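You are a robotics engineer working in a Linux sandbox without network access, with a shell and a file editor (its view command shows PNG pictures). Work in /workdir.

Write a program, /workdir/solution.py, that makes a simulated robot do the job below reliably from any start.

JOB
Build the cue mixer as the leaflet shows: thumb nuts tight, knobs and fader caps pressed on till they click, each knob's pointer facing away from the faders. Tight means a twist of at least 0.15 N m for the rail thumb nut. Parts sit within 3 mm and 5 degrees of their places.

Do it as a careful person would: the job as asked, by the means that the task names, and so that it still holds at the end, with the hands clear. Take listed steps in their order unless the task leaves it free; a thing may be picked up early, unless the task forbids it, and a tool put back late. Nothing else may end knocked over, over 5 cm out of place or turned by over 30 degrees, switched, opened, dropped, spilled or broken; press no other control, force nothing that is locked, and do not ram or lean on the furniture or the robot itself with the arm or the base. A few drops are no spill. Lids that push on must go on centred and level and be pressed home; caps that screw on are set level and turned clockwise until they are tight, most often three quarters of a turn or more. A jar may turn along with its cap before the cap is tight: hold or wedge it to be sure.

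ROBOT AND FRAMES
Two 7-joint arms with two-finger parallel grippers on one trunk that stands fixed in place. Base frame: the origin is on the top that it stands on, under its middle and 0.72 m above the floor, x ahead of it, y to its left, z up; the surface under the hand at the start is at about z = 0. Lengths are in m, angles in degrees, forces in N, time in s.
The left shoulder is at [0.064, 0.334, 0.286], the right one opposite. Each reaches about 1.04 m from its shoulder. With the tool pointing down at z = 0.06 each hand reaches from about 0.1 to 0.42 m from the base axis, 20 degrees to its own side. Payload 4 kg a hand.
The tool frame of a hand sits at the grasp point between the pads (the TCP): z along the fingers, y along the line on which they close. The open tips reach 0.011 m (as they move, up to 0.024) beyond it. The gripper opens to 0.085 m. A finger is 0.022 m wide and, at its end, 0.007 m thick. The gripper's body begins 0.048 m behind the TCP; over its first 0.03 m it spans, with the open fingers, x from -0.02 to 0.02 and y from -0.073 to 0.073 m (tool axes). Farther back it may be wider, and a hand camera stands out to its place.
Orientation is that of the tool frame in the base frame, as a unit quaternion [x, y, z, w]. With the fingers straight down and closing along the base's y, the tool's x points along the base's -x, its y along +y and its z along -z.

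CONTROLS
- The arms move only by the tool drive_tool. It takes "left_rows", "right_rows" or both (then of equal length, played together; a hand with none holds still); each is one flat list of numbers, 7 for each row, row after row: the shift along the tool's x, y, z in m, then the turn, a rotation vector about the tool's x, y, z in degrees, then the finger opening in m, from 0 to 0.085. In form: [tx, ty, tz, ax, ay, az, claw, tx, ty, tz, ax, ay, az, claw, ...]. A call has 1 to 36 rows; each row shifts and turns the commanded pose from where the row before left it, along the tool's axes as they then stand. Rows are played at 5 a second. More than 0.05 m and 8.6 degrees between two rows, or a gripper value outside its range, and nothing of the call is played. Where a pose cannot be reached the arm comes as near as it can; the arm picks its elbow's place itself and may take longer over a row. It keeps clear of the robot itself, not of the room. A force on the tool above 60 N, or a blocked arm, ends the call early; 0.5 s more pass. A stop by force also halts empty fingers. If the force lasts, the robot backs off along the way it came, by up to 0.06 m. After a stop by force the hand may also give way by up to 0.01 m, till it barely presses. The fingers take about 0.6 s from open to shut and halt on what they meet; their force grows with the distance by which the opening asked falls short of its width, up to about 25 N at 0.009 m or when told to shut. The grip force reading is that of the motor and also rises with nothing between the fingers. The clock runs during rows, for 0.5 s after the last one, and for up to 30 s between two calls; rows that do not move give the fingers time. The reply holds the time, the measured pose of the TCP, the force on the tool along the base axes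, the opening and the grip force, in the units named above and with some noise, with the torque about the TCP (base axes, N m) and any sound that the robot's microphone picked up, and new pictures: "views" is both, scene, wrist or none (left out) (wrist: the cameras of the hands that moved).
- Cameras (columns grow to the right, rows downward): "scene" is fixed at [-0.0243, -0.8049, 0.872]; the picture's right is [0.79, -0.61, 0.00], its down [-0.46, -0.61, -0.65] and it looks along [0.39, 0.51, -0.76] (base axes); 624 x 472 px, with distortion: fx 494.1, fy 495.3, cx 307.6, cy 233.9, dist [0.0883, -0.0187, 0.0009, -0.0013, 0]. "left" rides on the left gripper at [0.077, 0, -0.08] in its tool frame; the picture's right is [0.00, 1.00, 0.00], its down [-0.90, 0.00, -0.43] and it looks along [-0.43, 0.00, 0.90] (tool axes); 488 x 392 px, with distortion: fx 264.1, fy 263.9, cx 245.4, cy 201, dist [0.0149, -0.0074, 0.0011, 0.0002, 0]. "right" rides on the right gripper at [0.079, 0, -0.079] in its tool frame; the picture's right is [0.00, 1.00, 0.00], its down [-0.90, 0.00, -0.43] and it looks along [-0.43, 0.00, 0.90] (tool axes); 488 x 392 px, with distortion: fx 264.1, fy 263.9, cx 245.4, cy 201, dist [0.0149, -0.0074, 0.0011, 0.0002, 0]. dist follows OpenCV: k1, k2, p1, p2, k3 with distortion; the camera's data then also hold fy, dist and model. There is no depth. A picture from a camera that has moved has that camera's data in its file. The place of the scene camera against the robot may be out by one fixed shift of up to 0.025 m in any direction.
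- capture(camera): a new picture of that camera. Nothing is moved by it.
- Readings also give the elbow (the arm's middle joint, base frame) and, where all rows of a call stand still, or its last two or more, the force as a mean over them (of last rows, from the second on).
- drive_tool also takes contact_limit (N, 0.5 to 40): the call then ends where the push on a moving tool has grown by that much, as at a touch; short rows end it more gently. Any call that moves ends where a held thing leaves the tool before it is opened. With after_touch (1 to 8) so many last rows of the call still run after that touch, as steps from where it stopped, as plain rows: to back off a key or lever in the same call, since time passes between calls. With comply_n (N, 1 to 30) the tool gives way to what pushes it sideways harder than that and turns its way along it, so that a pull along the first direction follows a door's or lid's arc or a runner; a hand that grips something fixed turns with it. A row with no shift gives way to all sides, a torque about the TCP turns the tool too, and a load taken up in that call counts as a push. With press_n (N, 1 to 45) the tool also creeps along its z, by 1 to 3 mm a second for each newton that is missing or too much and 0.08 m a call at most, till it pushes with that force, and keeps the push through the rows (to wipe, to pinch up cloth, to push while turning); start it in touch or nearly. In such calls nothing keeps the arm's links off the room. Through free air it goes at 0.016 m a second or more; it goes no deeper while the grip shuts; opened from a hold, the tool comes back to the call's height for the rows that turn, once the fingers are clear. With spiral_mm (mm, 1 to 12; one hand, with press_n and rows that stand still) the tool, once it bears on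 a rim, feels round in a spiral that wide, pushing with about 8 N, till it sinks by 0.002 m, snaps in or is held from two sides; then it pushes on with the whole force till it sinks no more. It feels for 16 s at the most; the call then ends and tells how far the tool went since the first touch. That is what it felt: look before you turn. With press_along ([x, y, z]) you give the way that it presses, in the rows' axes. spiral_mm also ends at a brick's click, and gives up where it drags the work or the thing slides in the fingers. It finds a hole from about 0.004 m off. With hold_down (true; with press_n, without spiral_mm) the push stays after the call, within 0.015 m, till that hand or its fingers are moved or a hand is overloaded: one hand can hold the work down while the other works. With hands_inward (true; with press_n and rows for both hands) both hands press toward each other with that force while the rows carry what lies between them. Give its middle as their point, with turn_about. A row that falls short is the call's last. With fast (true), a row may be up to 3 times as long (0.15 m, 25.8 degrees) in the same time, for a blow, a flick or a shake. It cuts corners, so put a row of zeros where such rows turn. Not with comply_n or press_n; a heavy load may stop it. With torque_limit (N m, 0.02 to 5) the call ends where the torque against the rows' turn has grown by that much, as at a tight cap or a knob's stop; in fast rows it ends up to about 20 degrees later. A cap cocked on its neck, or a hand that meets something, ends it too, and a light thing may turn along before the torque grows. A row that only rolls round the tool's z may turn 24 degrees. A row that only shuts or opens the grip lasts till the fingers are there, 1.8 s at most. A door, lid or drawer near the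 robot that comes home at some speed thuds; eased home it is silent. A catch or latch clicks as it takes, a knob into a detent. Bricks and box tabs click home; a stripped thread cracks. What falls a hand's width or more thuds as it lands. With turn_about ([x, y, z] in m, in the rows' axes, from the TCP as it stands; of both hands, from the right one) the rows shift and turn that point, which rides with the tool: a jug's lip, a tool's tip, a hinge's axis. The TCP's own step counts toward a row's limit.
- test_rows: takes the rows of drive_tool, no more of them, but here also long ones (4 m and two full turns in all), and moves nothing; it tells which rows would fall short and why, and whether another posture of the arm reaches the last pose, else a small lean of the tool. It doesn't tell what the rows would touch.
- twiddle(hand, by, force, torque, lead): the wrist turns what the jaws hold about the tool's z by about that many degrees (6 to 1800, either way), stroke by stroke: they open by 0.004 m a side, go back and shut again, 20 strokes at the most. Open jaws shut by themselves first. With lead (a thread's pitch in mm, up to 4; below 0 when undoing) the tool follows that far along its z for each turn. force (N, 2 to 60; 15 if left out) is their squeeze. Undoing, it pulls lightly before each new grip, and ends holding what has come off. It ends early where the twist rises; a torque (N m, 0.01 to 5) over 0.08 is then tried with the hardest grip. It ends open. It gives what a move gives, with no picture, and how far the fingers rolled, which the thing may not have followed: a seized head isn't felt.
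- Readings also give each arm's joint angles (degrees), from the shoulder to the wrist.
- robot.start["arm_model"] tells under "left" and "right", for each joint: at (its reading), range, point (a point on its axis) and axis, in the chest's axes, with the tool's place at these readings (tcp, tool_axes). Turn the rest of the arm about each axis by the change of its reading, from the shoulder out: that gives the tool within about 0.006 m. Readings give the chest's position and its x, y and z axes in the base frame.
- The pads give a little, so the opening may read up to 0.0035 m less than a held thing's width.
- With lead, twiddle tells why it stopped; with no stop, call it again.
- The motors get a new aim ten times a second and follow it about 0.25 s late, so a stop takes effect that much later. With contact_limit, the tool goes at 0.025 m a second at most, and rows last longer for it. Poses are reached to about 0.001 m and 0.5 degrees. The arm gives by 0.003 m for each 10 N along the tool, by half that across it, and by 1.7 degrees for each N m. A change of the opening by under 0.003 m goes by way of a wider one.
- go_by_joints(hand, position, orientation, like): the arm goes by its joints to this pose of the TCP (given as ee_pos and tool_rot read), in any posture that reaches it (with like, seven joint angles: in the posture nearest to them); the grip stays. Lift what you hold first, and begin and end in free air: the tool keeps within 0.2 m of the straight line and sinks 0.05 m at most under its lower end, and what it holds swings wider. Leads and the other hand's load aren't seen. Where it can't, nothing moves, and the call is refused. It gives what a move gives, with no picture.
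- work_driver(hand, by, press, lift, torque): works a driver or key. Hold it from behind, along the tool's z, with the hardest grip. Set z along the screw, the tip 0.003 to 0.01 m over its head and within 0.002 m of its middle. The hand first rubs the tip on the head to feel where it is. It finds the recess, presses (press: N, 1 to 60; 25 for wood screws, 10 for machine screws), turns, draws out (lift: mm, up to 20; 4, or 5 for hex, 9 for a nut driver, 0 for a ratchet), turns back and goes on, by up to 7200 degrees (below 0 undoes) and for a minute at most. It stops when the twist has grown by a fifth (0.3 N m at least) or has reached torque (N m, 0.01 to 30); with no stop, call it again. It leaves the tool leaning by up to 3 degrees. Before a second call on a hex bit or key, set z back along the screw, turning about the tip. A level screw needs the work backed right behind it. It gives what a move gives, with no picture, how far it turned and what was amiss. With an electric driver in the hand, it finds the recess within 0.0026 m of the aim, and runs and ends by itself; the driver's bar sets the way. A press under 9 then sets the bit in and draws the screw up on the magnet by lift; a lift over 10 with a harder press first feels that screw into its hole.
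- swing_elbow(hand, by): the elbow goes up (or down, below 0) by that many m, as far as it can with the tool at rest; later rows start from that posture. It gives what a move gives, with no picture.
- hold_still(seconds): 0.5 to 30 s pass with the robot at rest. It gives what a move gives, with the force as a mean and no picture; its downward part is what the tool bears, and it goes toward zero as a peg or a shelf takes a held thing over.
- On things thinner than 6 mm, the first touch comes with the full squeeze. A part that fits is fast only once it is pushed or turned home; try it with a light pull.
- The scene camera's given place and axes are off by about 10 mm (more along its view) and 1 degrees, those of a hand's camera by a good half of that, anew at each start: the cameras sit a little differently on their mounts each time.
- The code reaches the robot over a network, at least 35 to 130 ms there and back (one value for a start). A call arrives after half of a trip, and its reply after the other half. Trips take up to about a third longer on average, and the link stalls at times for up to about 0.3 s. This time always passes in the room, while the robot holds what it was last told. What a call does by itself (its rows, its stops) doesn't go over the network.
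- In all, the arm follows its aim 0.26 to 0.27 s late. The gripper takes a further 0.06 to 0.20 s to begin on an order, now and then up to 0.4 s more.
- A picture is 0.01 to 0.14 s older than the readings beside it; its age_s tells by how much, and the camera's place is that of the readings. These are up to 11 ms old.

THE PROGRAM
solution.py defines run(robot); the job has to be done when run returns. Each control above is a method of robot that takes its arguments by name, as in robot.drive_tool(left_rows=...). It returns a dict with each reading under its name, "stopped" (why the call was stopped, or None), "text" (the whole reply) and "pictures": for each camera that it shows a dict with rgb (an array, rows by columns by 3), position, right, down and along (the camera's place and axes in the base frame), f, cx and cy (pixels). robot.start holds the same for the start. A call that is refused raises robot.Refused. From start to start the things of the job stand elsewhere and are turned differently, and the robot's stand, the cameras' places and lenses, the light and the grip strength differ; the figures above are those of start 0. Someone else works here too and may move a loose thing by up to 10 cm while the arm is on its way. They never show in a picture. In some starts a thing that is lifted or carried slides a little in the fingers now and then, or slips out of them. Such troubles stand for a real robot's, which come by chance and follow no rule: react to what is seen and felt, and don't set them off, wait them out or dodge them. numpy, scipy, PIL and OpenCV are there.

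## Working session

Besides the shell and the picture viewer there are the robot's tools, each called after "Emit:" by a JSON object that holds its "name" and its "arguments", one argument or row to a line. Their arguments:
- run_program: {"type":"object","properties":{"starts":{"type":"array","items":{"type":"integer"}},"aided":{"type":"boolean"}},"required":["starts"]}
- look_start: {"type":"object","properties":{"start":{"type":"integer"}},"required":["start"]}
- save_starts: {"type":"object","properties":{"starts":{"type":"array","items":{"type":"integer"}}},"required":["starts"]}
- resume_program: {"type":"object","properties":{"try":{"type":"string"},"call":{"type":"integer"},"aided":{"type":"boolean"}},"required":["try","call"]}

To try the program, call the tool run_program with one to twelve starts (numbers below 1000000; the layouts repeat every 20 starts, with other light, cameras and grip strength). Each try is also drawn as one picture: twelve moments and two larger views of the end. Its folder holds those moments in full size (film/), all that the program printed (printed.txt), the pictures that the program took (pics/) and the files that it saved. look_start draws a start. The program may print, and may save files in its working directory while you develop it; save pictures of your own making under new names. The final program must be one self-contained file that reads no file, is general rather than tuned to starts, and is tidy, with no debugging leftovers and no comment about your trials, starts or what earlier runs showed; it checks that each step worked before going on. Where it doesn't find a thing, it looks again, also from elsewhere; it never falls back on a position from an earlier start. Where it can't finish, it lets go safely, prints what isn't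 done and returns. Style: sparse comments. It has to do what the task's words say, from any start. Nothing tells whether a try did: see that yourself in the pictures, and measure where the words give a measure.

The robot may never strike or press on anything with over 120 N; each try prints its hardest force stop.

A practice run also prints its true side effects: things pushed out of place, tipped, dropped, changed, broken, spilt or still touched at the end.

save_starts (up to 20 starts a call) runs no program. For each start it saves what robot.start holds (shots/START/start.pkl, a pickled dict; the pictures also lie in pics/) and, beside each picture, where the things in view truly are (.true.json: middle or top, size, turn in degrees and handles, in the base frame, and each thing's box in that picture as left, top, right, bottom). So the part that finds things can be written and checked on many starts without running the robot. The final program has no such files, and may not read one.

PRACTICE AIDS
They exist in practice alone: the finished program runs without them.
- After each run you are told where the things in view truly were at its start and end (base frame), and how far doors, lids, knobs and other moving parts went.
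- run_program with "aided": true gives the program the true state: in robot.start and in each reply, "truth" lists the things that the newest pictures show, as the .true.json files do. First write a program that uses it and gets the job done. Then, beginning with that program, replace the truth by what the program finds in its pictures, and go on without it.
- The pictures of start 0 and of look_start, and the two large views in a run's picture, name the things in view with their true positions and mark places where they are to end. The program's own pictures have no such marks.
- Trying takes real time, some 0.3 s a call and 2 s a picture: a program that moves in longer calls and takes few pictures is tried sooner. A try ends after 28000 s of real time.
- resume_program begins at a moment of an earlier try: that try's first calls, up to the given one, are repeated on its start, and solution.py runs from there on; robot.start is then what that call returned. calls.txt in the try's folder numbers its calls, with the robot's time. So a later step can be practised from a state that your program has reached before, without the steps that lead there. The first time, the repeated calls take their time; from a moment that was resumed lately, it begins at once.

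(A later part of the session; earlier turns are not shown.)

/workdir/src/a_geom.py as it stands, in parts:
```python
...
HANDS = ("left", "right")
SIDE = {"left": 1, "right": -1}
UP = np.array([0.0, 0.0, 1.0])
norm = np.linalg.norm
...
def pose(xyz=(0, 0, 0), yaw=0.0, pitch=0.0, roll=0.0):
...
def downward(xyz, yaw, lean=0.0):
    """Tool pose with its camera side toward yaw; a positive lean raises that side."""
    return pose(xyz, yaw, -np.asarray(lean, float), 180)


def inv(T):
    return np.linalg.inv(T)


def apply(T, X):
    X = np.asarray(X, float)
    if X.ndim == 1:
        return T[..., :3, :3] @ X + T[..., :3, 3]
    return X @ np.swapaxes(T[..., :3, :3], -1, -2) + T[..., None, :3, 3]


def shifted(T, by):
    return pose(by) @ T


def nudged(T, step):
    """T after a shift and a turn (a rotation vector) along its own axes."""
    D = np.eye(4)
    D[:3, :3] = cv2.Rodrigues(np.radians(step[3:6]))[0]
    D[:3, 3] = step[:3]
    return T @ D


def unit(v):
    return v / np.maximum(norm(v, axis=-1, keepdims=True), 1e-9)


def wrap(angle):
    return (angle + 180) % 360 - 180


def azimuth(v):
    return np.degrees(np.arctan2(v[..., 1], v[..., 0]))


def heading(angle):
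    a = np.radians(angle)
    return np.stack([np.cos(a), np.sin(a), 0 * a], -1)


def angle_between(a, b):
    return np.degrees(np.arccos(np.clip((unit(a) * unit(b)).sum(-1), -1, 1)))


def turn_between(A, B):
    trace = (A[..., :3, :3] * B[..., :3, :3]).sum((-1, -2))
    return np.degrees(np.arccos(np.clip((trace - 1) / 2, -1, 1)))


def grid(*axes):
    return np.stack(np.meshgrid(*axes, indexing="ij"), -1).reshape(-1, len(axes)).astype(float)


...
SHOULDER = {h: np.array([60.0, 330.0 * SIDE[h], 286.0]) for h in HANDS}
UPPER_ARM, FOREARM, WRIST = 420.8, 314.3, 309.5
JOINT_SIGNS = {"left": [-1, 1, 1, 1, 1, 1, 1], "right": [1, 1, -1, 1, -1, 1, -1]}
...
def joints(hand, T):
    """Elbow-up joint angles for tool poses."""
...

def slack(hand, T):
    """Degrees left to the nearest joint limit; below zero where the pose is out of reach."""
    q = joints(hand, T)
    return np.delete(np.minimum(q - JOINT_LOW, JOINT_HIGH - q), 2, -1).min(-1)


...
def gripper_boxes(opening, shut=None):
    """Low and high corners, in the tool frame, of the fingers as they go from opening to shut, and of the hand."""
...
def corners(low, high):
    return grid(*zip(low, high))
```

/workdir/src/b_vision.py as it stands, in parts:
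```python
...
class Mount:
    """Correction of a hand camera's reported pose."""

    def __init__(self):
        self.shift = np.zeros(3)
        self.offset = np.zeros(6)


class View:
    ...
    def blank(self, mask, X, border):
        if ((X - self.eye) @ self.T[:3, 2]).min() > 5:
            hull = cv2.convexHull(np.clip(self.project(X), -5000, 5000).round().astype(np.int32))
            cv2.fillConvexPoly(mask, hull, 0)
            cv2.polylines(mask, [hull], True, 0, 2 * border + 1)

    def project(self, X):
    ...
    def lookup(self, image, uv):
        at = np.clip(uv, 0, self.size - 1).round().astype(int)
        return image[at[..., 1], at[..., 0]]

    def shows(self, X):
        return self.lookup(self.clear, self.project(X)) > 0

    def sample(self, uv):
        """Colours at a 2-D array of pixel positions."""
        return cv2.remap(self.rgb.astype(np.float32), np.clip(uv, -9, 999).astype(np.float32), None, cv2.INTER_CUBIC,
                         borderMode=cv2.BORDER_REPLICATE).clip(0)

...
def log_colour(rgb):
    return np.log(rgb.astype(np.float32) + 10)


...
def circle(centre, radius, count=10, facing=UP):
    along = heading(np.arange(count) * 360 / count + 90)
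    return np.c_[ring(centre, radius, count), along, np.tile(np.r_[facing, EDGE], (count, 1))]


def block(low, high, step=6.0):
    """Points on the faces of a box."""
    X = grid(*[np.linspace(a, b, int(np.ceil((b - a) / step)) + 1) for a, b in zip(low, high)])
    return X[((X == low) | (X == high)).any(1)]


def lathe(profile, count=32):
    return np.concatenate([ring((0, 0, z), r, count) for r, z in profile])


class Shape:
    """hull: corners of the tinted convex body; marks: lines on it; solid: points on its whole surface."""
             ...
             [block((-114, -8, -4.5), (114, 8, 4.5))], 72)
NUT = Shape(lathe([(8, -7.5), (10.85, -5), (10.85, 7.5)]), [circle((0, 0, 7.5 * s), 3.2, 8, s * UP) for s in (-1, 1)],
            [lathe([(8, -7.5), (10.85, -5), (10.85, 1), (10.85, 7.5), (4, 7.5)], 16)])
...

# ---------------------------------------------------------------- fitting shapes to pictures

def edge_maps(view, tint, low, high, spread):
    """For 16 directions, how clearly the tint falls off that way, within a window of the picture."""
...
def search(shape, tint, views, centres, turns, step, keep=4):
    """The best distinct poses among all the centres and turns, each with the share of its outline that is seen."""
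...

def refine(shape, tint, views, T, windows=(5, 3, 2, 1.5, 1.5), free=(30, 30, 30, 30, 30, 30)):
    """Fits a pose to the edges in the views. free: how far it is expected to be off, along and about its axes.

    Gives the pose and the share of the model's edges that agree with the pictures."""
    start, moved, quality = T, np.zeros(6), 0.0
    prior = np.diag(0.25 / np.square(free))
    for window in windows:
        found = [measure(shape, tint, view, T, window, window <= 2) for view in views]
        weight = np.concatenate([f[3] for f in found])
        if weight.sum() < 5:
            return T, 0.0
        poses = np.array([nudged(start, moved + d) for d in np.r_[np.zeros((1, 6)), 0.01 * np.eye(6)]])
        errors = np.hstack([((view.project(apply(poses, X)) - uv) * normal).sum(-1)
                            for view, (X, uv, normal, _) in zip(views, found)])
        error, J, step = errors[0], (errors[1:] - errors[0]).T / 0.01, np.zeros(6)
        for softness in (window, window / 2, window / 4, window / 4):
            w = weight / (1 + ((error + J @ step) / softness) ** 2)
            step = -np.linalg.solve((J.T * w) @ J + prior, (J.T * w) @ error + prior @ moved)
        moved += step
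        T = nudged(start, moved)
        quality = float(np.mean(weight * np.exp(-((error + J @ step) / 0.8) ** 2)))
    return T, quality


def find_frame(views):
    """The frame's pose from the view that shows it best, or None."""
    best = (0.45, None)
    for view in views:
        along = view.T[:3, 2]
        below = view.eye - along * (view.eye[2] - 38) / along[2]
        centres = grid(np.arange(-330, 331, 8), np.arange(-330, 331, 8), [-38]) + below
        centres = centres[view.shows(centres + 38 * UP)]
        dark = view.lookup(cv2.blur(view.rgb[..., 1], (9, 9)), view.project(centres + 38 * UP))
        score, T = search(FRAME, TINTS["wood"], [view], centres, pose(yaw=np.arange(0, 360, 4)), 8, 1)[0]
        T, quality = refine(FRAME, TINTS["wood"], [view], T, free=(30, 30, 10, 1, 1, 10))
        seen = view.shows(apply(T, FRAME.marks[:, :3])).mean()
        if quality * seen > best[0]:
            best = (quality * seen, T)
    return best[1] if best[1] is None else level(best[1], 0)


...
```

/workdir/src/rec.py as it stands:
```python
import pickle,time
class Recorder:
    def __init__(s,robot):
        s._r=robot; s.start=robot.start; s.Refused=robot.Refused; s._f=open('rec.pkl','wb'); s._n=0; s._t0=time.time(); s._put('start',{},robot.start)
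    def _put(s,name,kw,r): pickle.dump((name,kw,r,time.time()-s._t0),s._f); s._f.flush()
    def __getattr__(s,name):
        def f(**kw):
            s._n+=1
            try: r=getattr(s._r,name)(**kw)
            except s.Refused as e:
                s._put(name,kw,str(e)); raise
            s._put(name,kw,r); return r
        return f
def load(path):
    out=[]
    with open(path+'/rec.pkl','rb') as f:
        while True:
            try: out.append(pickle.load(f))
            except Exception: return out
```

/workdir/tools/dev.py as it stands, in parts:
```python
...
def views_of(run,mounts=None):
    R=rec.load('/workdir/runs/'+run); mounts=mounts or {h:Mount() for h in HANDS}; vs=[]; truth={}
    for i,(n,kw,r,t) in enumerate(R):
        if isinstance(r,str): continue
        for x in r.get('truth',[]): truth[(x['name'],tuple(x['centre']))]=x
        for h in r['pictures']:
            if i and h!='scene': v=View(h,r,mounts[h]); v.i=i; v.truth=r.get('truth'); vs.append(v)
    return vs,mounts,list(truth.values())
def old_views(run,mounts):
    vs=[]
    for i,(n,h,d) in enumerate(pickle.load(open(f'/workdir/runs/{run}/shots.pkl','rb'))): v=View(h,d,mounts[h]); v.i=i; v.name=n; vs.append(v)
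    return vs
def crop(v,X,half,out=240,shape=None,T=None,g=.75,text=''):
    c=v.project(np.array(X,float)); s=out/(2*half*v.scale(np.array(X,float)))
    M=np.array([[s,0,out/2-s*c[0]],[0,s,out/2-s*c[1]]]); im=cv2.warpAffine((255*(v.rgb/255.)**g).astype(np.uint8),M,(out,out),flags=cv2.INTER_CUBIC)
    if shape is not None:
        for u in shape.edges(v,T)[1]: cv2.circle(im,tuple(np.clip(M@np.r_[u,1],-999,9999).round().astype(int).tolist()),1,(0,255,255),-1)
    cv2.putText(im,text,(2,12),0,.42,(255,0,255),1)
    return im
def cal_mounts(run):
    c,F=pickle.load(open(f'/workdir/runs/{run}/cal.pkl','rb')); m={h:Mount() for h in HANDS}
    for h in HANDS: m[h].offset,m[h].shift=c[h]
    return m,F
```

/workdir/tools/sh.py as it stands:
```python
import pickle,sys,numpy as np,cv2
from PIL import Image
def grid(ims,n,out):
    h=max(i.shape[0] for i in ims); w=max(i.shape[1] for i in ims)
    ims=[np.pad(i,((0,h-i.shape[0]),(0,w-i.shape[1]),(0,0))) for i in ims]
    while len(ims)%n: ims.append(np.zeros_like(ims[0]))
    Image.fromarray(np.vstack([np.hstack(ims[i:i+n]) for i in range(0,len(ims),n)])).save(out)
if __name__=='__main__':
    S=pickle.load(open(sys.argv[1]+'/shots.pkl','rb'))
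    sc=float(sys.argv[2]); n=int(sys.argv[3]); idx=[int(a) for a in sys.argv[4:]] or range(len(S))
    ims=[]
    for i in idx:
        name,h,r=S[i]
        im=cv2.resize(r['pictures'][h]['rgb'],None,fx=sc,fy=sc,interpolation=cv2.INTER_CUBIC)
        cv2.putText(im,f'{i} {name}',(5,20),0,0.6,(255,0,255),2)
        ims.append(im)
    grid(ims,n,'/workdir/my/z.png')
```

View /workdir/my/z.png

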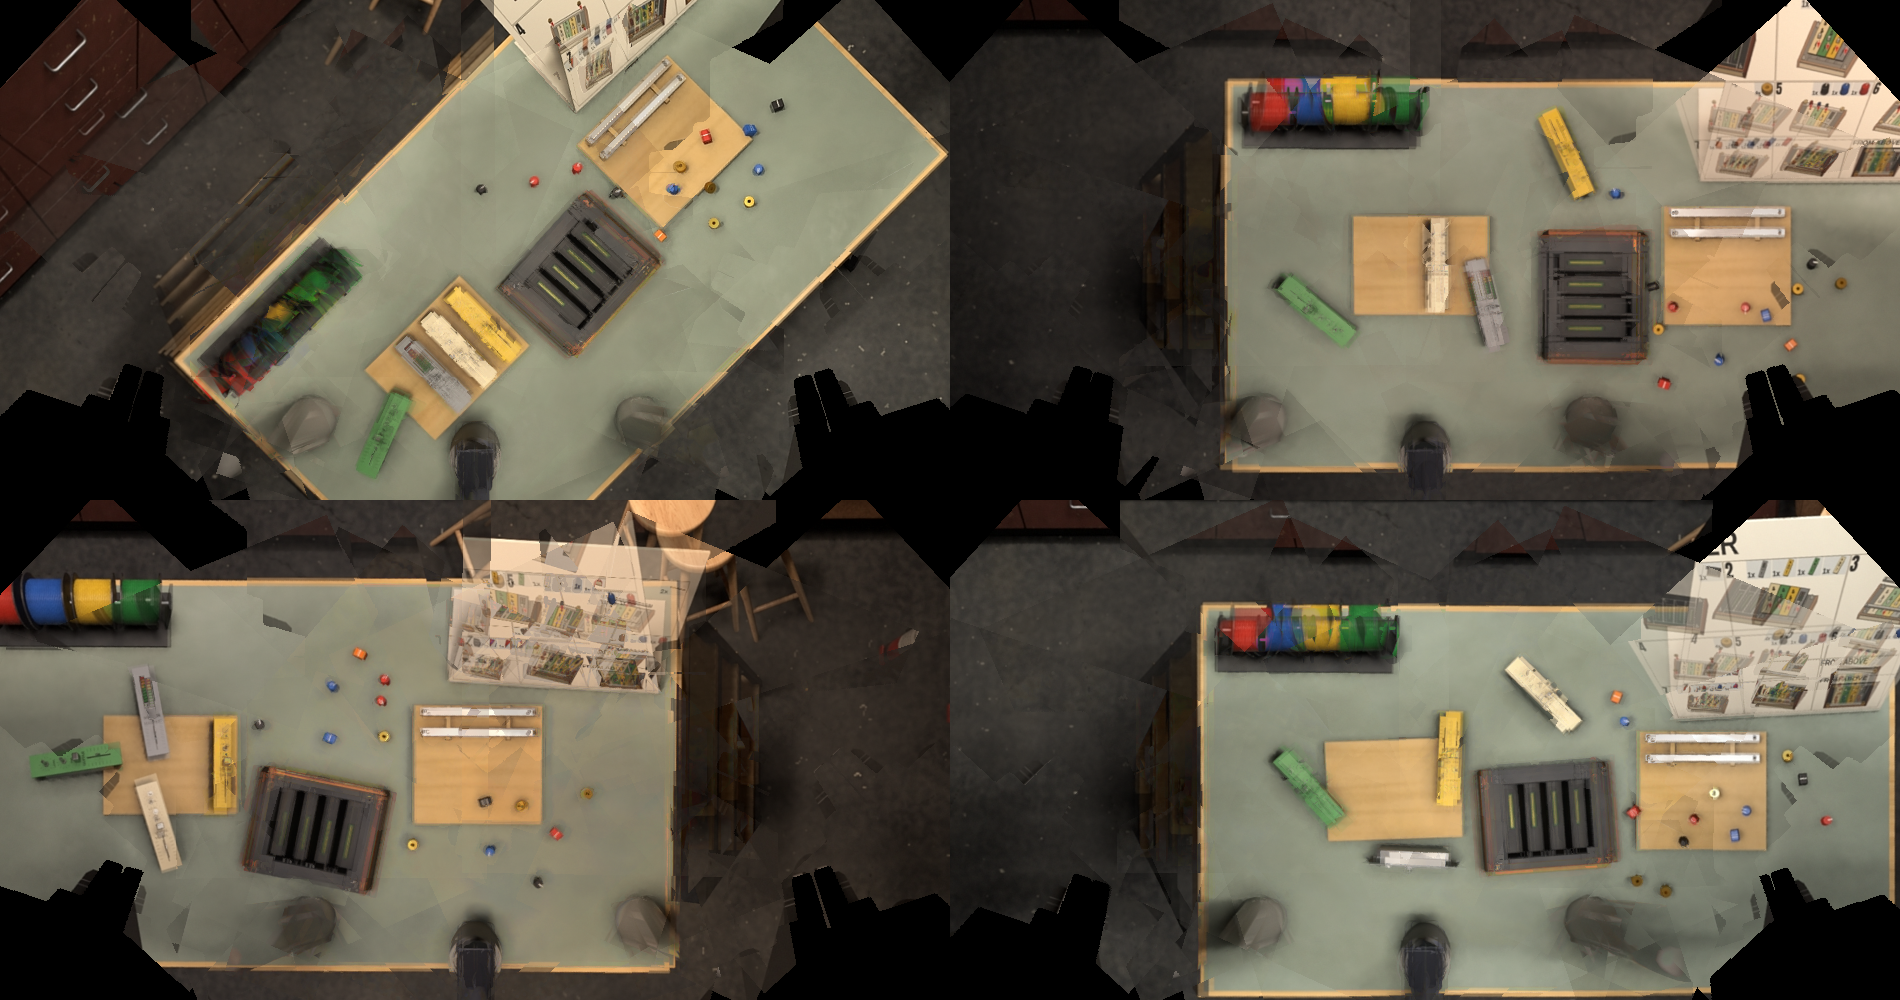

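```bash
cd /workdir; cat > /tmp/t3.py <<'E'
import sys; sys.path.insert(0,'/workdir/tools')
from dev import *
m,F=cal_mounts('004_start15'); vs=old_views('007_start15',m)
px=np.array([(303,83),(116,214),(106,376),(425,231)],float)
def cs(x): return apply(pose([x[0],x[1],0],x[2],x[3]),[[0,x[4]/2,0],[0,-x[4]/2,0],[0,-x[4]/2,x[5]],[0,x[4]/2,x[5]]])
p26=(np.array([(985,2080),(905,2123)])-[756,1822])/.7746
r=least_squares(lambda x:np.r_[(vs[25].project(cs(x))-px).ravel(),(vs[26].project(cs(x))[3]-p26[1])],[530,-500,0,30,400,300]); print(r.x,r.fun)
ims=[]
P=[('red',KNOB,[462,-143,9],[10,11,12,13,5]),('blue',KNOB,[541,-188,9],[0,1,5,6,10,12]),('brass',NUT,[274,-561,8],[16,17,18,19,28]),('brass',NUT,[292,-449,17],[16,18,24,23]),('black',KNOB,[335,-482,18],[16,17,18,24]),('blue',CAP,[495,-251,7],[10,11,13,24,21]),('black',KNOB,[234,-251,9],[20])]
for c,sh,p,I in P:
    p=np.array(p,float); V=[vs[i] for i in I if vs[i].shows(p)]; t=time.time()
    turns=pose(yaw=np.arange(0,180,10.)) if sh is CAP else pose(yaw=[0.])
    sc,T=search(sh,TINTS[c],V,p+grid(*[np.arange(-6,7.)]*3),turns,1,1)[0]
    T,q=refine(sh,TINTS[c],V,T,(3,2,1.5,1.5)); print(c,sc,q,T[:3,3],angle_between(T[:3,2],UP),azimuth(T[:3,0]),time.time()-t)
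    ims+=[crop(v,T[:3,3],19,230,sh,T,text=str(v.i)) for v in V]
v=vs[20]; im=cv2.resize(v.rgb[170:240,215:285],(230,230),interpolation=cv2.INTER_CUBIC); ims.append(im)
mont(ims,8,'/workdir/my/z.png')
E
python3 /tmp/t3.py
```

```text
[ 537.62 -511.41    3.45   29.26  434.53  295.93] [ 0.22  3.03 -1.81 -2.96  1.    2.31 -0.77 -2.83 -0.9   0.51]
red 0.7150534 0.6926891345200881 [ 461.67 -142.79    9.66] 0.7655782827987017 -21.1119932435544 0.10489106178283691
blue 0.68227124 0.729800773810374 [ 541.65 -187.52    9.96] 1.2937031249693822 0.5265615075281966 0.0655679702758789
brass 0.7151134 0.5505334309390266 [ 273.76 -560.42    7.66] 1.3924446423551848 9.16958541319155 0.046343326568603516
brass 0.6208083 0.5110613365587234 [ 291.91 -450.07   17.54] 4.460885189571598 -9.566724046449433 0.03098130226135254
black 0.6643371 0.7068278946705626 [ 334.86 -481.82   18.88] 1.0841731524145173 -0.48547899889853713 0.04960060119628906
blue 0.59533536 0.47576841573809836 [ 494.82 -250.17    8.22] 4.311953858118365 75.86094403647748 0.07625818252563477
black 0.6164876 0.589063489041235 [ 235.75 -248.     12.62] 0.6781067596067751 6.563264118544015 0.024873733520507812
```

View /workdir/my/z.png

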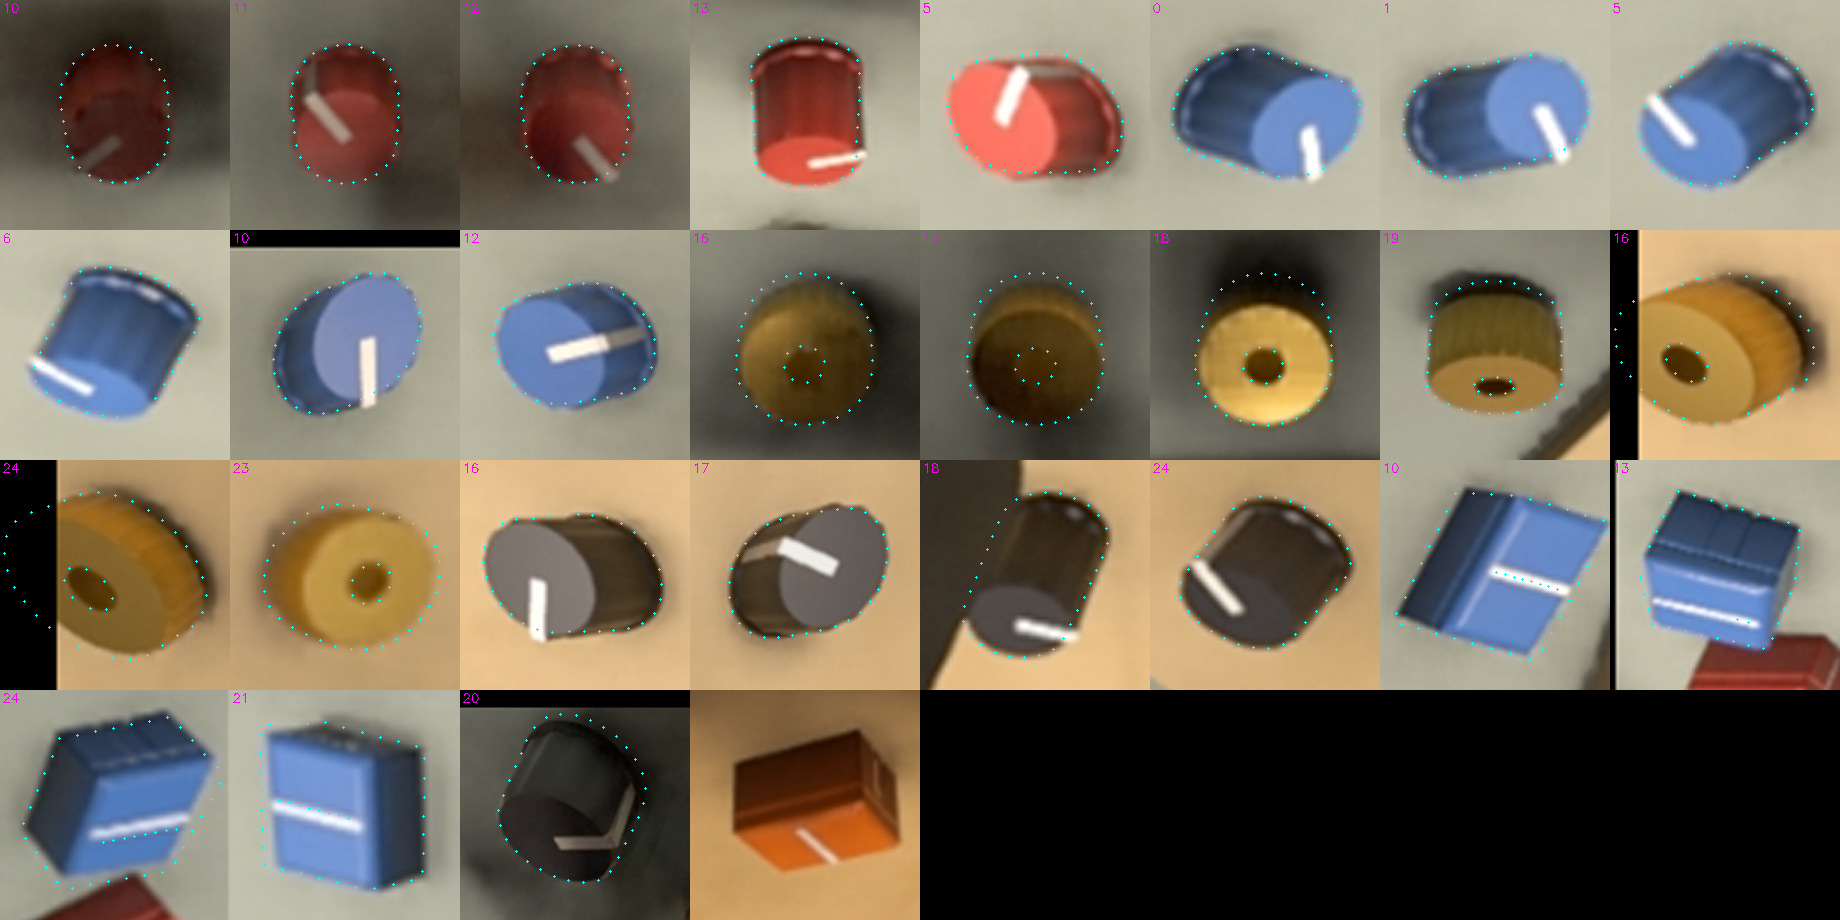

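```bash
cd /workdir; cat >> src/a_geom.py <<'E'


def straight(A, B, step=40.0):
    """Poses from after A up to B."""
    count = max(1, int(np.ceil(max(norm(B[:3, 3] - A[:3, 3]) / step, turn_between(A, B) / 8))))
    D = inv(A) @ B
    whole = np.r_[D[:3, 3], Rotation.from_matrix(D[:3, :3]).as_rotvec(degrees=True)]
    return [nudged(A, whole * i / count) for i in range(1, count + 1)]


def arc(hand, A, B, bulge=0.0):
    """Poses from after A up to B that swing round the shoulder, turning the wrist the way its joints allow."""
    ends = []
    for T in (A, B):
        out = (T[:3, 3] - SHOULDER[hand]) * [1, 1, 0]
        R = (pose(yaw=-azimuth(out)) @ T @ pose(roll=180))[:3, :3]
        tilt = unit(np.cross(UP, R[:, 2])) * angle_between(UP, R[:, 2])
        twist = azimuth(Rotation.from_rotvec(-tilt, degrees=True).apply(R[:, 0]))
        roll = -SIDE[hand] * joints(hand, T)[6]
        ends.append(np.r_[azimuth(out), norm(out), T[2, 3], roll + wrap(twist - roll), tilt])

    def at(t):
        v = ends[0] + t[:, None] * (ends[1] - ends[0])
        radius = v[:, 1] + bulge * np.sin(np.pi * t)
        tilted = pose(np.zeros((len(t), 3)))
        tilted[:, :3, :3] = Rotation.from_rotvec(v[:, 4:], degrees=True).as_matrix()
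        xyz = SHOULDER[hand] * [1, 1, 0] + radius[:, None] * heading(v[:, 0]) + v[:, 2:3] * UP
        return pose(xyz, v[:, 0]) @ tilted @ pose(yaw=v[:, 3], roll=180)

    t = np.linspace(0, 1, 41)
    P = at(t)
    rows = np.maximum(norm(np.diff(P[:, :3, 3], axis=0), axis=1) / 42, turn_between(P[1:], P[:-1]) / 8.2)
    run = np.r_[0, np.cumsum(rows + 1e-6)]
    return list(at(np.interp(np.linspace(0, run[-1], int(run[-1]) + 2)[1:], run, t)))
E
cat > solution.py <<'E'
import sys,time; sys.path.insert(0,'/workdir/src')
from a_geom import *
from rec import Recorder
def run(robot):
    rng=np.random.default_rng(1); h='left'
    def rd(r):
        T=pose(1000*np.array(r[h+'_ee_pos'])); T[:3,:3]=Rotation.from_quat(r[h+'_tool_rot']).as_matrix(); return T
    A=downward([450,330,250],0)
    r=robot.go_by_joints(hand=h,position=(A[:3,3]/1000).tolist(),orientation=Rotation.from_matrix(A[:3,:3]).as_quat().tolist(),like=joints(h,A).tolist())
    for k in range(22):
        while True:
            B=downward(np.r_[SHOULDER[h][:2],170]+rng.uniform(230,700)*heading(rng.uniform(-60,60)),rng.uniform(-180,180),rng.choice([0,0,25,45]))
            if slack(h,B)>3 and B[0,3]<560: break
        P=arc(h,A,B); rows=[]; sl=slack(h,np.array(P)).min()
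        for T in P:
            D=inv(A)@T; rows.append(np.r_[D[:3,3]/1000,Rotation.from_matrix(D[:3,:3]).as_rotvec(degrees=True),.03]); A=T
        t0=r['time_s']; t=time.time()
        for i in range(0,len(rows),36): r=robot.drive_tool(left_rows=np.concatenate(rows[i:i+36]).tolist())
        q=joints(h,B)
        print(len(rows),round(sl),round(r['time_s']-t0,1),round(time.time()-t,1),'e',round(norm(rd(r)[:3,3]-B[:3,3]),1),round(turn_between(rd(r),B),1),q[[3,4,5,6]].round().astype(int),(r[h+'_joint angles']-q)[[2,4,6]].round().astype(int),r['stopped'] or '',end=' ')
        if r['stopped']: A=rd(r)
        if k>=12:
            t0=r['time_s']; r=robot.swing_elbow(hand=h,by=0.2); print('sw',round(r['time_s']-t0,1),(r[h+'_joint angles']-q)[[2,4,6]].round().astype(int),end='')
        print()
E
```

```text
(no output)
```

Emit:
{"name": "run_program", "arguments": {
  "starts": [2],
  "aided": true
}}

```text
start 2: the program ran to its end; ended at 126 s after 33 calls; force stops 0; side effects: none; picture: runs/016_start2/film.png
truly, at the start (base frame, m): mixer frame middle [0.31, -0.336, 0.03], turned 0.0 degrees; vocal strip middle [0.37, -0.024, 0.031], turned -90.0 degrees; guitar strip middle [0.282, 0.218, 0.022], turned 141.0 degrees; drum strip middle [0.589, -0.284, 0.022], turned 114.0 degrees; master strip middle [0.294, -0.119, 0.031], turned -76.0 degrees; clamp rail middle [0.434, -0.605, 0.021], turned -90.0 degrees; clamp rail middle [0.474, -0.605, 0.021], turned -90.0 degrees; rail thumb nut middle [0.242, -0.467, 0.008], turned 80.0 degrees; rail thumb nut middle [0.335, -0.834, 0.008], turned -89.0 degrees; rail thumb nut middle [0.141, -0.749, 0.008], turned -54.0 degrees; rail thumb nut middle [0.323, -0.746, 0.008], turned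 -92.0 degrees; vocal knob middle [0.286, -0.641, 0.018], turned 100.0 degrees; guitar knob middle [0.179, -0.588, 0.009], turned -40.0 degrees; drum knob middle [0.327, -0.454, 0.009], turned 16.0 degrees; vocal knob middle [0.287, -0.496, 0.018], turned -146.0 degrees; guitar knob middle [0.515, -0.381, 0.009], turned -77.0 degrees
truly, at the end (base frame, m): mixer frame middle [0.31, -0.336, 0.03], turned 0.0 degrees; vocal strip middle [0.37, -0.024, 0.031], turned -90.0 degrees; guitar strip middle [0.282, 0.218, 0.022], turned 141.0 degrees; drum strip middle [0.589, -0.284, 0.022], turned 114.0 degrees; master strip middle [0.294, -0.119, 0.031], turned -76.0 degrees; clamp rail middle [0.434, -0.605, 0.021], turned -90.0 degrees; clamp rail middle [0.474, -0.605, 0.021], turned -90.0 degrees; rail thumb nut middle [0.242, -0.467, 0.008], turned 80.0 degrees; rail thumb nut middle [0.335, -0.834, 0.008], turned -89.0 degrees; rail thumb nut middle [0.141, -0.749, 0.008], turned -54.0 degrees; rail thumb nut middle [0.323, -0.746, 0.008], turned -92.0 degrees; vocal knob middle [0.286, -0.641, 0.018], turned 100.0 degrees; guitar knob middle [0.179, -0.588, 0.009], turned -40.0 degrees; drum knob middle [0.327, -0.454, 0.009], turned 16.0 degrees; vocal knob middle [0.287, -0.496, 0.018], turned -146.0 degrees; guitar knob middle [0.515, -0.381, 0.009], turned -77.0 degrees
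16 6 3.8 3.6 e 0.7 0.2 [  85   23   91 -154] [ 31 -15  17]  
4 8 1.6 1.2 e 2.1 0.1 [  59   27  101 -144] [ 26 -16  12]  
30 14 6.6 5.0 e 1.0 0.3 [112   0  49 126] [-47  23 -24]  
28 22 6.1 5.0 e 1.4 0.2 [ 120    0   47 -119] [1 0 0]  
12 19 3.9 3.4 e 1.1 0.4 [123   0  46  51] [-79  39 -45]  
7 25 2.8 3.0 e 1.5 0.3 [82  0 62 -7] [-52  38 -28]  
23 47 6.0 4.4 e 1.1 0.2 [  68   50   66 -109] [-34  25  -9]  
18 12 4.1 3.0 e 0.9 0.2 [ 130    0   44 -110] [-34   6  -6]  
34 14 7.6 5.1 e 1.4 0.2 [ 61   0  73 114] [-78  64 -32]  
35 36 8.3 6.2 e 2.5 0.2 [ 53   0  77 -92] [-36  30 -15]  
23 28 5.2 3.8 e 1.3 0.4 [ 114    0   48 -112] [-61  32 -34]  
20 30 4.9 3.6 e 2.6 0.3 [ 71   0  67 119] [-91  71 -42]  
30 30 7.3 4.6 e 2.5 0.3 [  81    0   63 -130] [-51  37 -28]  sw 2.3 [-7  5 -4]
21 30 4.8 3.2 e 1.1 0.4 [  86    0   60 -120] [-34  23 -19]  sw 1.5 [-14   9  -7]
22 6 5.0 3.3 e 1.4 0.2 [100 -14  72 154] [-75  43 -48]  sw 2.6 [-22  10 -11]
22 16 5.0 3.9 e 1.5 0.4 [106   0  52 -91] [17 -8  8]  sw 0.9 [16 -8  8]
5 37 1.6 1.1 e 1.4 0.3 [102   0  53 -95] [ 8 -4  4]  sw 0.8 [ 8 -4  4]
13 37 4.0 2.4 e 1.7 0.2 [106   0  52 -28] [18 -9  9]  sw 0.9 [18 -9  9]
21 11 4.8 3.3 e 0.4 0.3 [ 89 -29  86 149] [-33  17 -18]  sw 1.3 [-19   9  -9]
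6 4 1.8 1.1 e 2.1 0.2 [ 93 -24  86 156] [-30  14 -16]  sw 1.4 [-12   5  -6]
27 12 6.0 3.7 e 0.6 0.4 [106   0  52 -69] [ 53 -28  28]  sw 1.5 [ 37 -19  19]
9 25 2.3 1.5 e 2.7 0.4 [  88   21   72 -135] [ 60 -37  34]  sw 2.4 [10 -5  4]
```

```bash
cd /workdir; python3 - <<'E'
import re
p='src/a_geom.py'; s=open(p).read()
s=s[:s.index('\n\ndef arc(')]
s=s.replace('''def slack(hand, T):''','''def tool_at(hand, q):
    q = (q * JOINT_SIGNS[hand]).T
    elbow = pose(SHOULDER[hand], q[0], q[1]) @ pose(UPPER_ARM * UP, q[2], q[3])
    return elbow @ pose(FOREARM * UP, q[4], q[5]) @ pose(WRIST * UP, q[6] + 180)


def slack(hand, T):''')
open(p,'w').write(s)
p='src/b_vision.py'; s=open(p).read()
s=s.replace('''        dark = view.lookup(cv2.blur(view.rgb[..., 1], (9, 9)), view.project(centres + 38 * UP))
''','')
s=s.replace('''        self.offset = np.zeros(6)
''','''        self.offset = np.zeros(6)
        self.table_colour = np.zeros(3)
''').replace('''"""Correction of a hand camera's reported pose."""''','''"""Correction of a hand camera's reported pose, and the colour in which it shows the table."""''')
s=s.replace('''def refine(shape, tint, views, T, windows=(5, 3, 2, 1.5, 1.5), free=(30, 30, 30, 30, 30, 30)):
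    """Fits a pose to the edges in the views. free: how far it is expected to be off, along and about its axes.
''','''def refine(shape, tint, views, T, windows=(5, 3, 2, 1.5, 1.5), free=(30,) * 6, axes=np.eye(4)):
    """Fits a pose to the edges in the views. free: how far it is expected to be off, along and about the axes.
''').replace('''    start, moved, quality = T, np.zeros(6), 0.0
''','''    pivot = shifted(axes, T[:3, 3] - axes[:3, 3])
    start, moved, quality = inv(pivot) @ T, np.zeros(6), 0.0
''').replace('nudged(start, moved + d) for','nudged(pivot, moved + d) @ start for').replace('T = nudged(start, moved)','T = nudged(pivot, moved) @ start')
s=s.replace('NUT = Shape(lathe([(8, -7.5), (10.85, -5), (10.85, 7.5)])','NUT = Shape(lathe([(10.85, -5), (10.85, 7.5)])')
s=s.replace('''

# ---------------------------------------------------------------- fitting''','''LEAFLET = Shape(apply(pose(pitch=29), corners((0, -215, 0), (0, 215, 300))), [],
                [apply(pose(pitch=29), block((0, -218, 0), (0, 218, 305), 12))], 60)


# ---------------------------------------------------------------- fitting''')
open(p,'w').write(s)
E
cat > src/c_world.py <<'E'


# ---------------------------------------------------------------- colours

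# Log of red over green, of blue over green and of green, each less the table's.
PAINTS = {"table": [(0, 0, 0.1), (0, 0, -0.4), (0, 0.01, -0.9)],
          "board": [(0.23, -0.28, 0.15), (0.27, -0.34, -0.3), (0.13, -0.16, -0.1), (0.22, -0.25, -0.8)],
          "grey": [(0.055, 0.1, 0.15), (0.055, 0.1, -0.2), (0, 0.15, 0.55)],
          "black": [(0.06, 0.08, -0.7), (0.05, 0.06, -1.4), (0.15, -0.05, -1.2)],
          "cream": [(0.11, -0.08, 0.33), (0.04, -0.04, 0.55)],
          "paper": [(0.13, 0.03, 0.2)],
          "green": [(-0.34, -0.33, -0.05), (-0.2, -0.2, 0.2)],
          "yellow": [(0.22, -0.68, 0.25), (0.32, -0.65, -0.5), (0.1, -0.42, 0.45), (0.2, -0.5, -0.9)],
          "orange": [(0.62, -0.45, -0.3), (0.5, -0.35, 0.1), (0.65, -0.4, -1)],
          "red": [(0.85, -0.03, -0.7), (0.45, 0.02, -0.1)],
          "blue": [(-0.27, 0.5, -0.5), (-0.1, 0.4, 0.1)]}
LABELS = list(PAINTS)
SHOWS_AS = {"brass": ["yellow"], "steel": ["grey"], "black": ["black", "grey"], "ground": ["table", "board"],
            "any": LABELS[2:]}


def chroma(rgb):
    r, g, b = np.moveaxis(log_colour(rgb), -1, 0)
    return np.stack([r - g, b - g, g], -1)


def table_colour(views):
    """The commonest bright colour in the views."""
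    C = np.concatenate([chroma(cv2.blur(v.rgb, (5, 5))[::4, ::4])[v.clear[::4, ::4] > 0] for v in views])
    C = C[C[:, 2] > np.percentile(C[:, 2], 90) - 0.5]
    counts, a, b = np.histogram2d(C[:, 0], C[:, 1], bins=120, range=[(-0.6, 0.6), (-0.8, 0.4)])
    i, j = np.unravel_index(ndimage.gaussian_filter(counts, 1).argmax(), counts.shape)
    return np.median(C[norm(C[:, :2] - [a[i], b[j]], axis=1) < 0.05], 0)


def paint_labels(view):
    C = chroma(cv2.GaussianBlur(view.rgb, (0, 0), 0.7)) - np.float32(view.mount.table_colour)
    weights = np.float32([1, 1, 0.03])
    paints = np.float32([paint for name in LABELS for paint in PAINTS[name]])
    owners = np.uint8([i for i, name in enumerate(LABELS) for _ in PAINTS[name]])
    return np.array([owners[(2 * row @ (paints * weights).T - paints ** 2 @ weights).argmax(1)] for row in C])


class Mosaic:
    """What share of the views show each colour over each cell of the table. Known things are left out."""

    CELL = 4.0
    CORNER = np.array([-120.0, -1100.0])
    SIZE = (260, 550)

    def __init__(self, views):
        self.views = views
        self.labels = [(paint_labels(view) + 1) * view.clear for view in views]
        self.cache = {}

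    @classmethod
    def point(cls, cells, z):
        xy = cls.CORNER + cls.CELL * np.asarray(cells)
        return np.concatenate([xy, np.full(xy.shape[:-1] + (1,), z)], -1)

    @classmethod
    def cell(cls, X):
        at = np.clip(((X[..., :2] - cls.CORNER) / cls.CELL).round().astype(int), 0, np.array(cls.SIZE) - 1)
        return at[..., 0], at[..., 1]

    def leave_out(self, X, border=1):
        for view, labels in zip(self.views, self.labels):
            view.blank(labels, X, border)

    def share(self, colour, z):
        """The share of the views that show the colour, and how many views see the cell."""
        if z not in self.cache:
            X = self.point(np.moveaxis(np.indices(self.SIZE), 0, -1), z)
            self.cache = {z: [view.lookup(np.arange(view.clear.size, dtype=np.int32).reshape(view.clear.shape),
                                          view.project(X)) for view in self.views]}
        wanted = np.array([False] + [name in SHOWS_AS.get(colour, [colour]) for name in LABELS])
        found = np.array([labels.take(at) for labels, at in zip(self.labels, self.cache[z])])
        seen = (found > 0).sum(0).astype(np.float32)
        return wanted[found].sum(0).astype(np.float32) / np.maximum(seen, 1), seen

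    def contrast(self, share, length, width, yaws):
        """How much more of the share lies in a rectangle than round it, at its best yaw."""
        reach = int((length / 2 + 16) / self.CELL)
        X = grid(*[np.arange(-reach, reach + 1) * self.CELL] * 2, [0])
        maps = []
        for yaw in yaws:
            out = (abs(apply(pose(yaw=-yaw), X)[:, :2]) - [length / 2, width / 2]).max(1).reshape(2 * reach + 1, -1)
            inside, around = out <= 0, (out > 7) & (out <= 15)
            maps.append(cv2.filter2D(share, -1, np.float32(inside / inside.sum() - around / around.sum())))
        return np.max(maps, 0), np.asarray(yaws)[np.argmax(maps, 0)]

    def peaks(self, score, least, apart):
        found = []
        cells = np.argwhere((score > least) & (score >= ndimage.maximum_filter(score, 3)))
        for cell in sorted(cells, key=lambda c: -score[tuple(c)]):
            if all(norm(cell - other) * self.CELL > apart for other in found):
                found.append(cell)
        return [tuple(cell) for cell in found]
E
cat > /tmp/t4.py <<'E'
import sys; sys.path.insert(0,'/workdir/tools')
from dev import *
T=downward([400,100,100],30,20)
for h in HANDS: print(abs(tool_at(h,joints(h,T[None]))[0]-T).max())
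PAL=np.uint8([(255,0,255),(120,140,120),(190,150,100),(200,200,220),(0,0,0),(255,255,190),(255,200,200),(0,170,0),(255,230,0),(255,120,0),(220,0,0),(0,60,255)])
ims=[]
for s,I in ((21,(7,21)),(22,(21,)),(25,(23,)),(36,(7,19))):
    m,F=cal_mounts(f'015_start{s}'); vs,m,tr=views_of(f'015_start{s}',m)
    for h in HANDS: m[h].table_colour=table_colour([v for v in vs if v.hand==h])
    t=time.time(); M=Mosaic(vs); t1=time.time(); M.share('red',12); print(t1-t,time.time()-t1)
    for v,l in zip(vs,M.labels):
        if v.i in I: ims+=[v.rgb,PAL[l]]
mont(ims,4,'/workdir/my/z.png')
E
python3 /tmp/t4.py
```

```text
1.1368683772161603e-13
1.7053025658242404e-13
0.23977375030517578 0.23146605491638184
0.19584178924560547 0.19470810890197754
0.19890666007995605 0.14607453346252441
0.20396828651428223 0.16613197326660156
```

View /workdir/my/z.png

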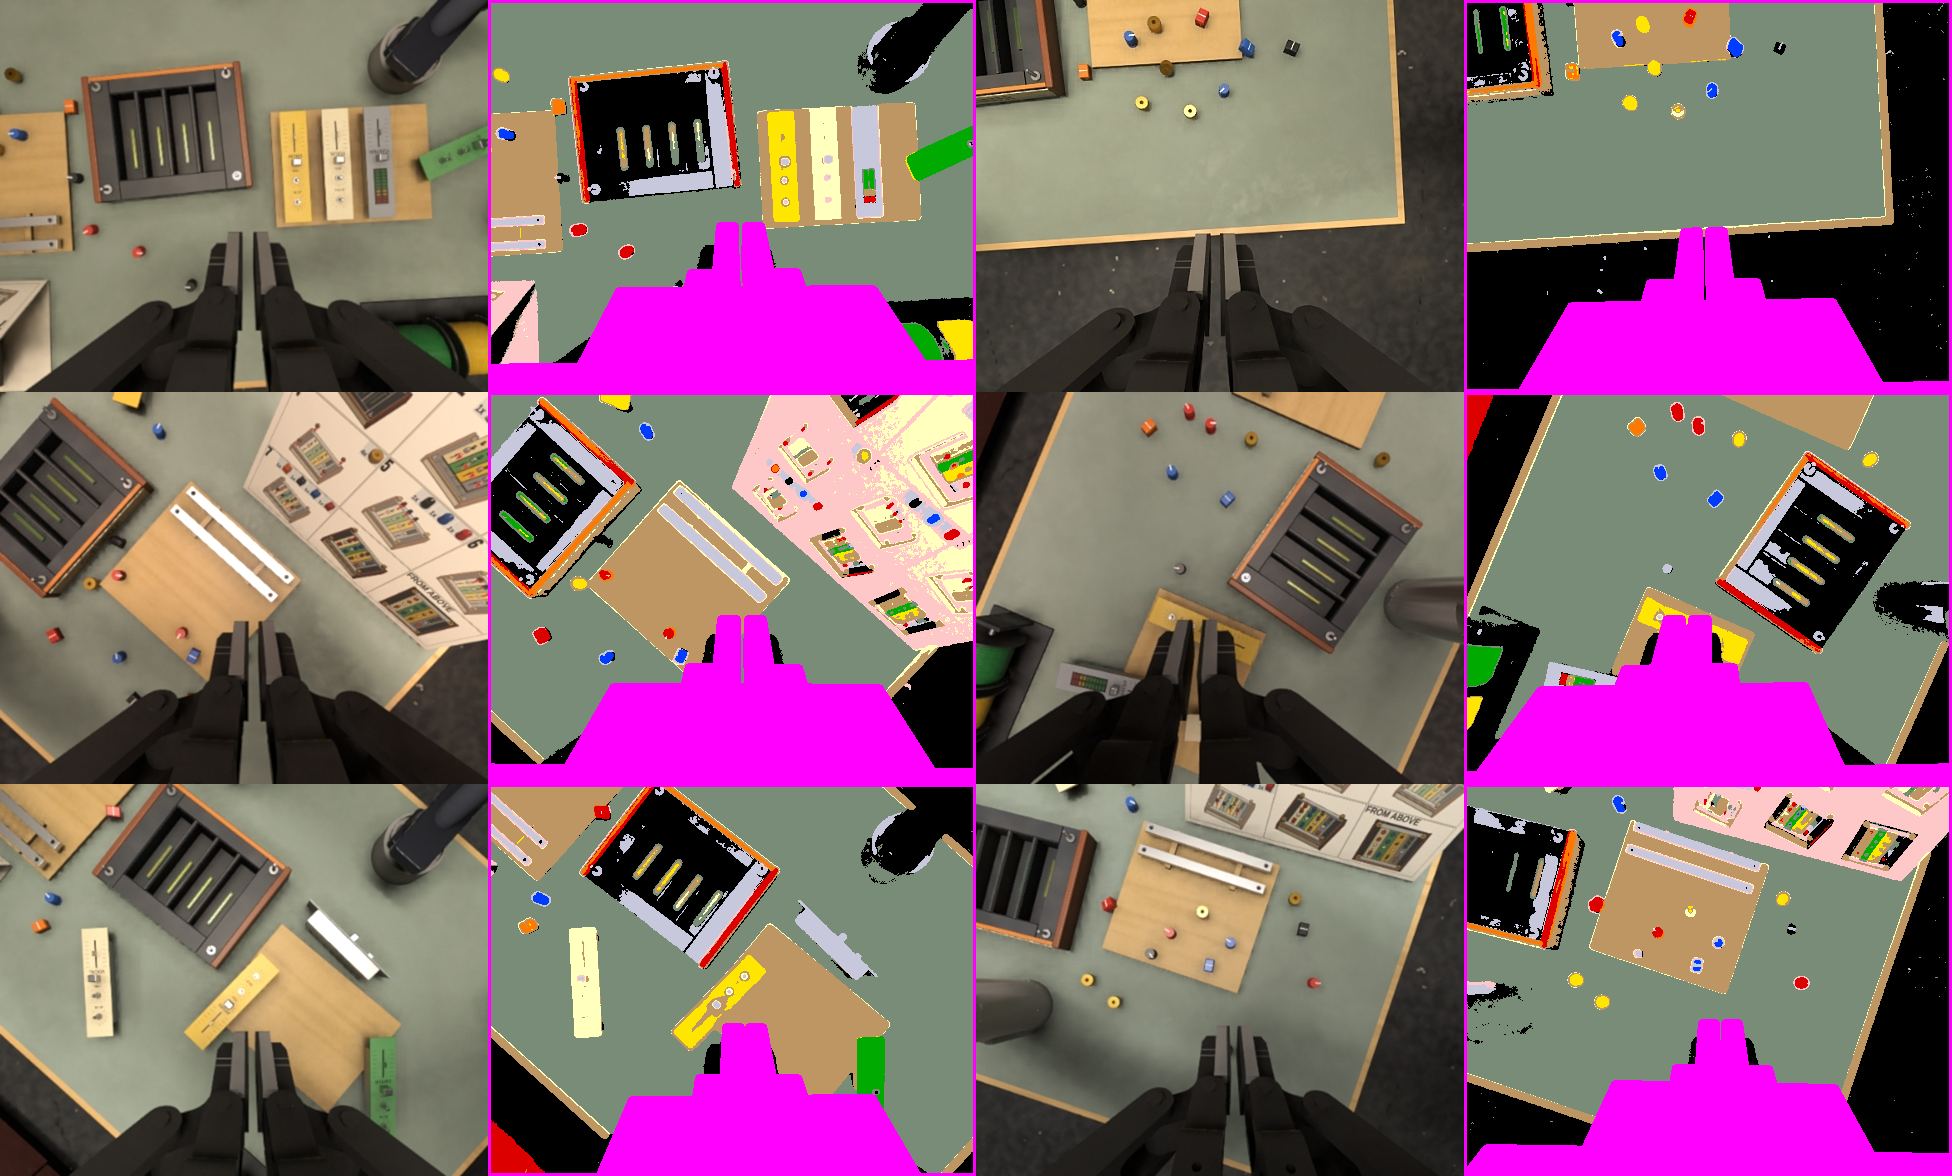

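```bash
cd /workdir; cat > /tmp/t5.py <<'E'
import sys; sys.path.insert(0,'/workdir/tools')
from dev import *
m,F=cal_mounts('004_start15'); vs=old_views('007_start15',m); ims=[]
m2,F=cal_mounts(f'015_start21'); v2,_,_=views_of(f'015_start21',m2)
for v,x in ((vs[28],11),(vs[29],11),([u for u in v2 if u.i==7][0],11)):
    ys=np.arange(-10,80,.15); zs=np.arange(30,-65,-.15); X=grid([x],ys,zs).reshape(len(ys),len(zs),3).transpose(1,0,2)
    im=(255*(v.sample(v.project(apply(v.tool,X)))/255).clip(0,1)**.55).astype(np.uint8).copy()
    P=lambda y,z:(int((y+10)/.15),int((30-z)/.15))
    for g in range(-60,80,10): cv2.putText(im,str(g),P(g-1,27),0,.4,(255,0,255)); cv2.putText(im,str(g),P(-10,g),0,.4,(255,0,255))
    for y,z in grid(range(0,80,10),range(-60,30,10)): cv2.circle(im,P(y,z),1,(255,255,0),-1)
    for lo,hi in gripper_boxes(v.opening)[:4]: cv2.rectangle(im,P(lo[1],lo[2]),P(hi[1],hi[2]),(0,255,255),1)
    cv2.putText(im,f'{v.opening:.1f}',(300,60),0,.6,(255,0,255)); ims.append(im)
mont(ims,3,'/workdir/my/z.png')
E
python3 /tmp/t5.py
```

```text
(no output)
```

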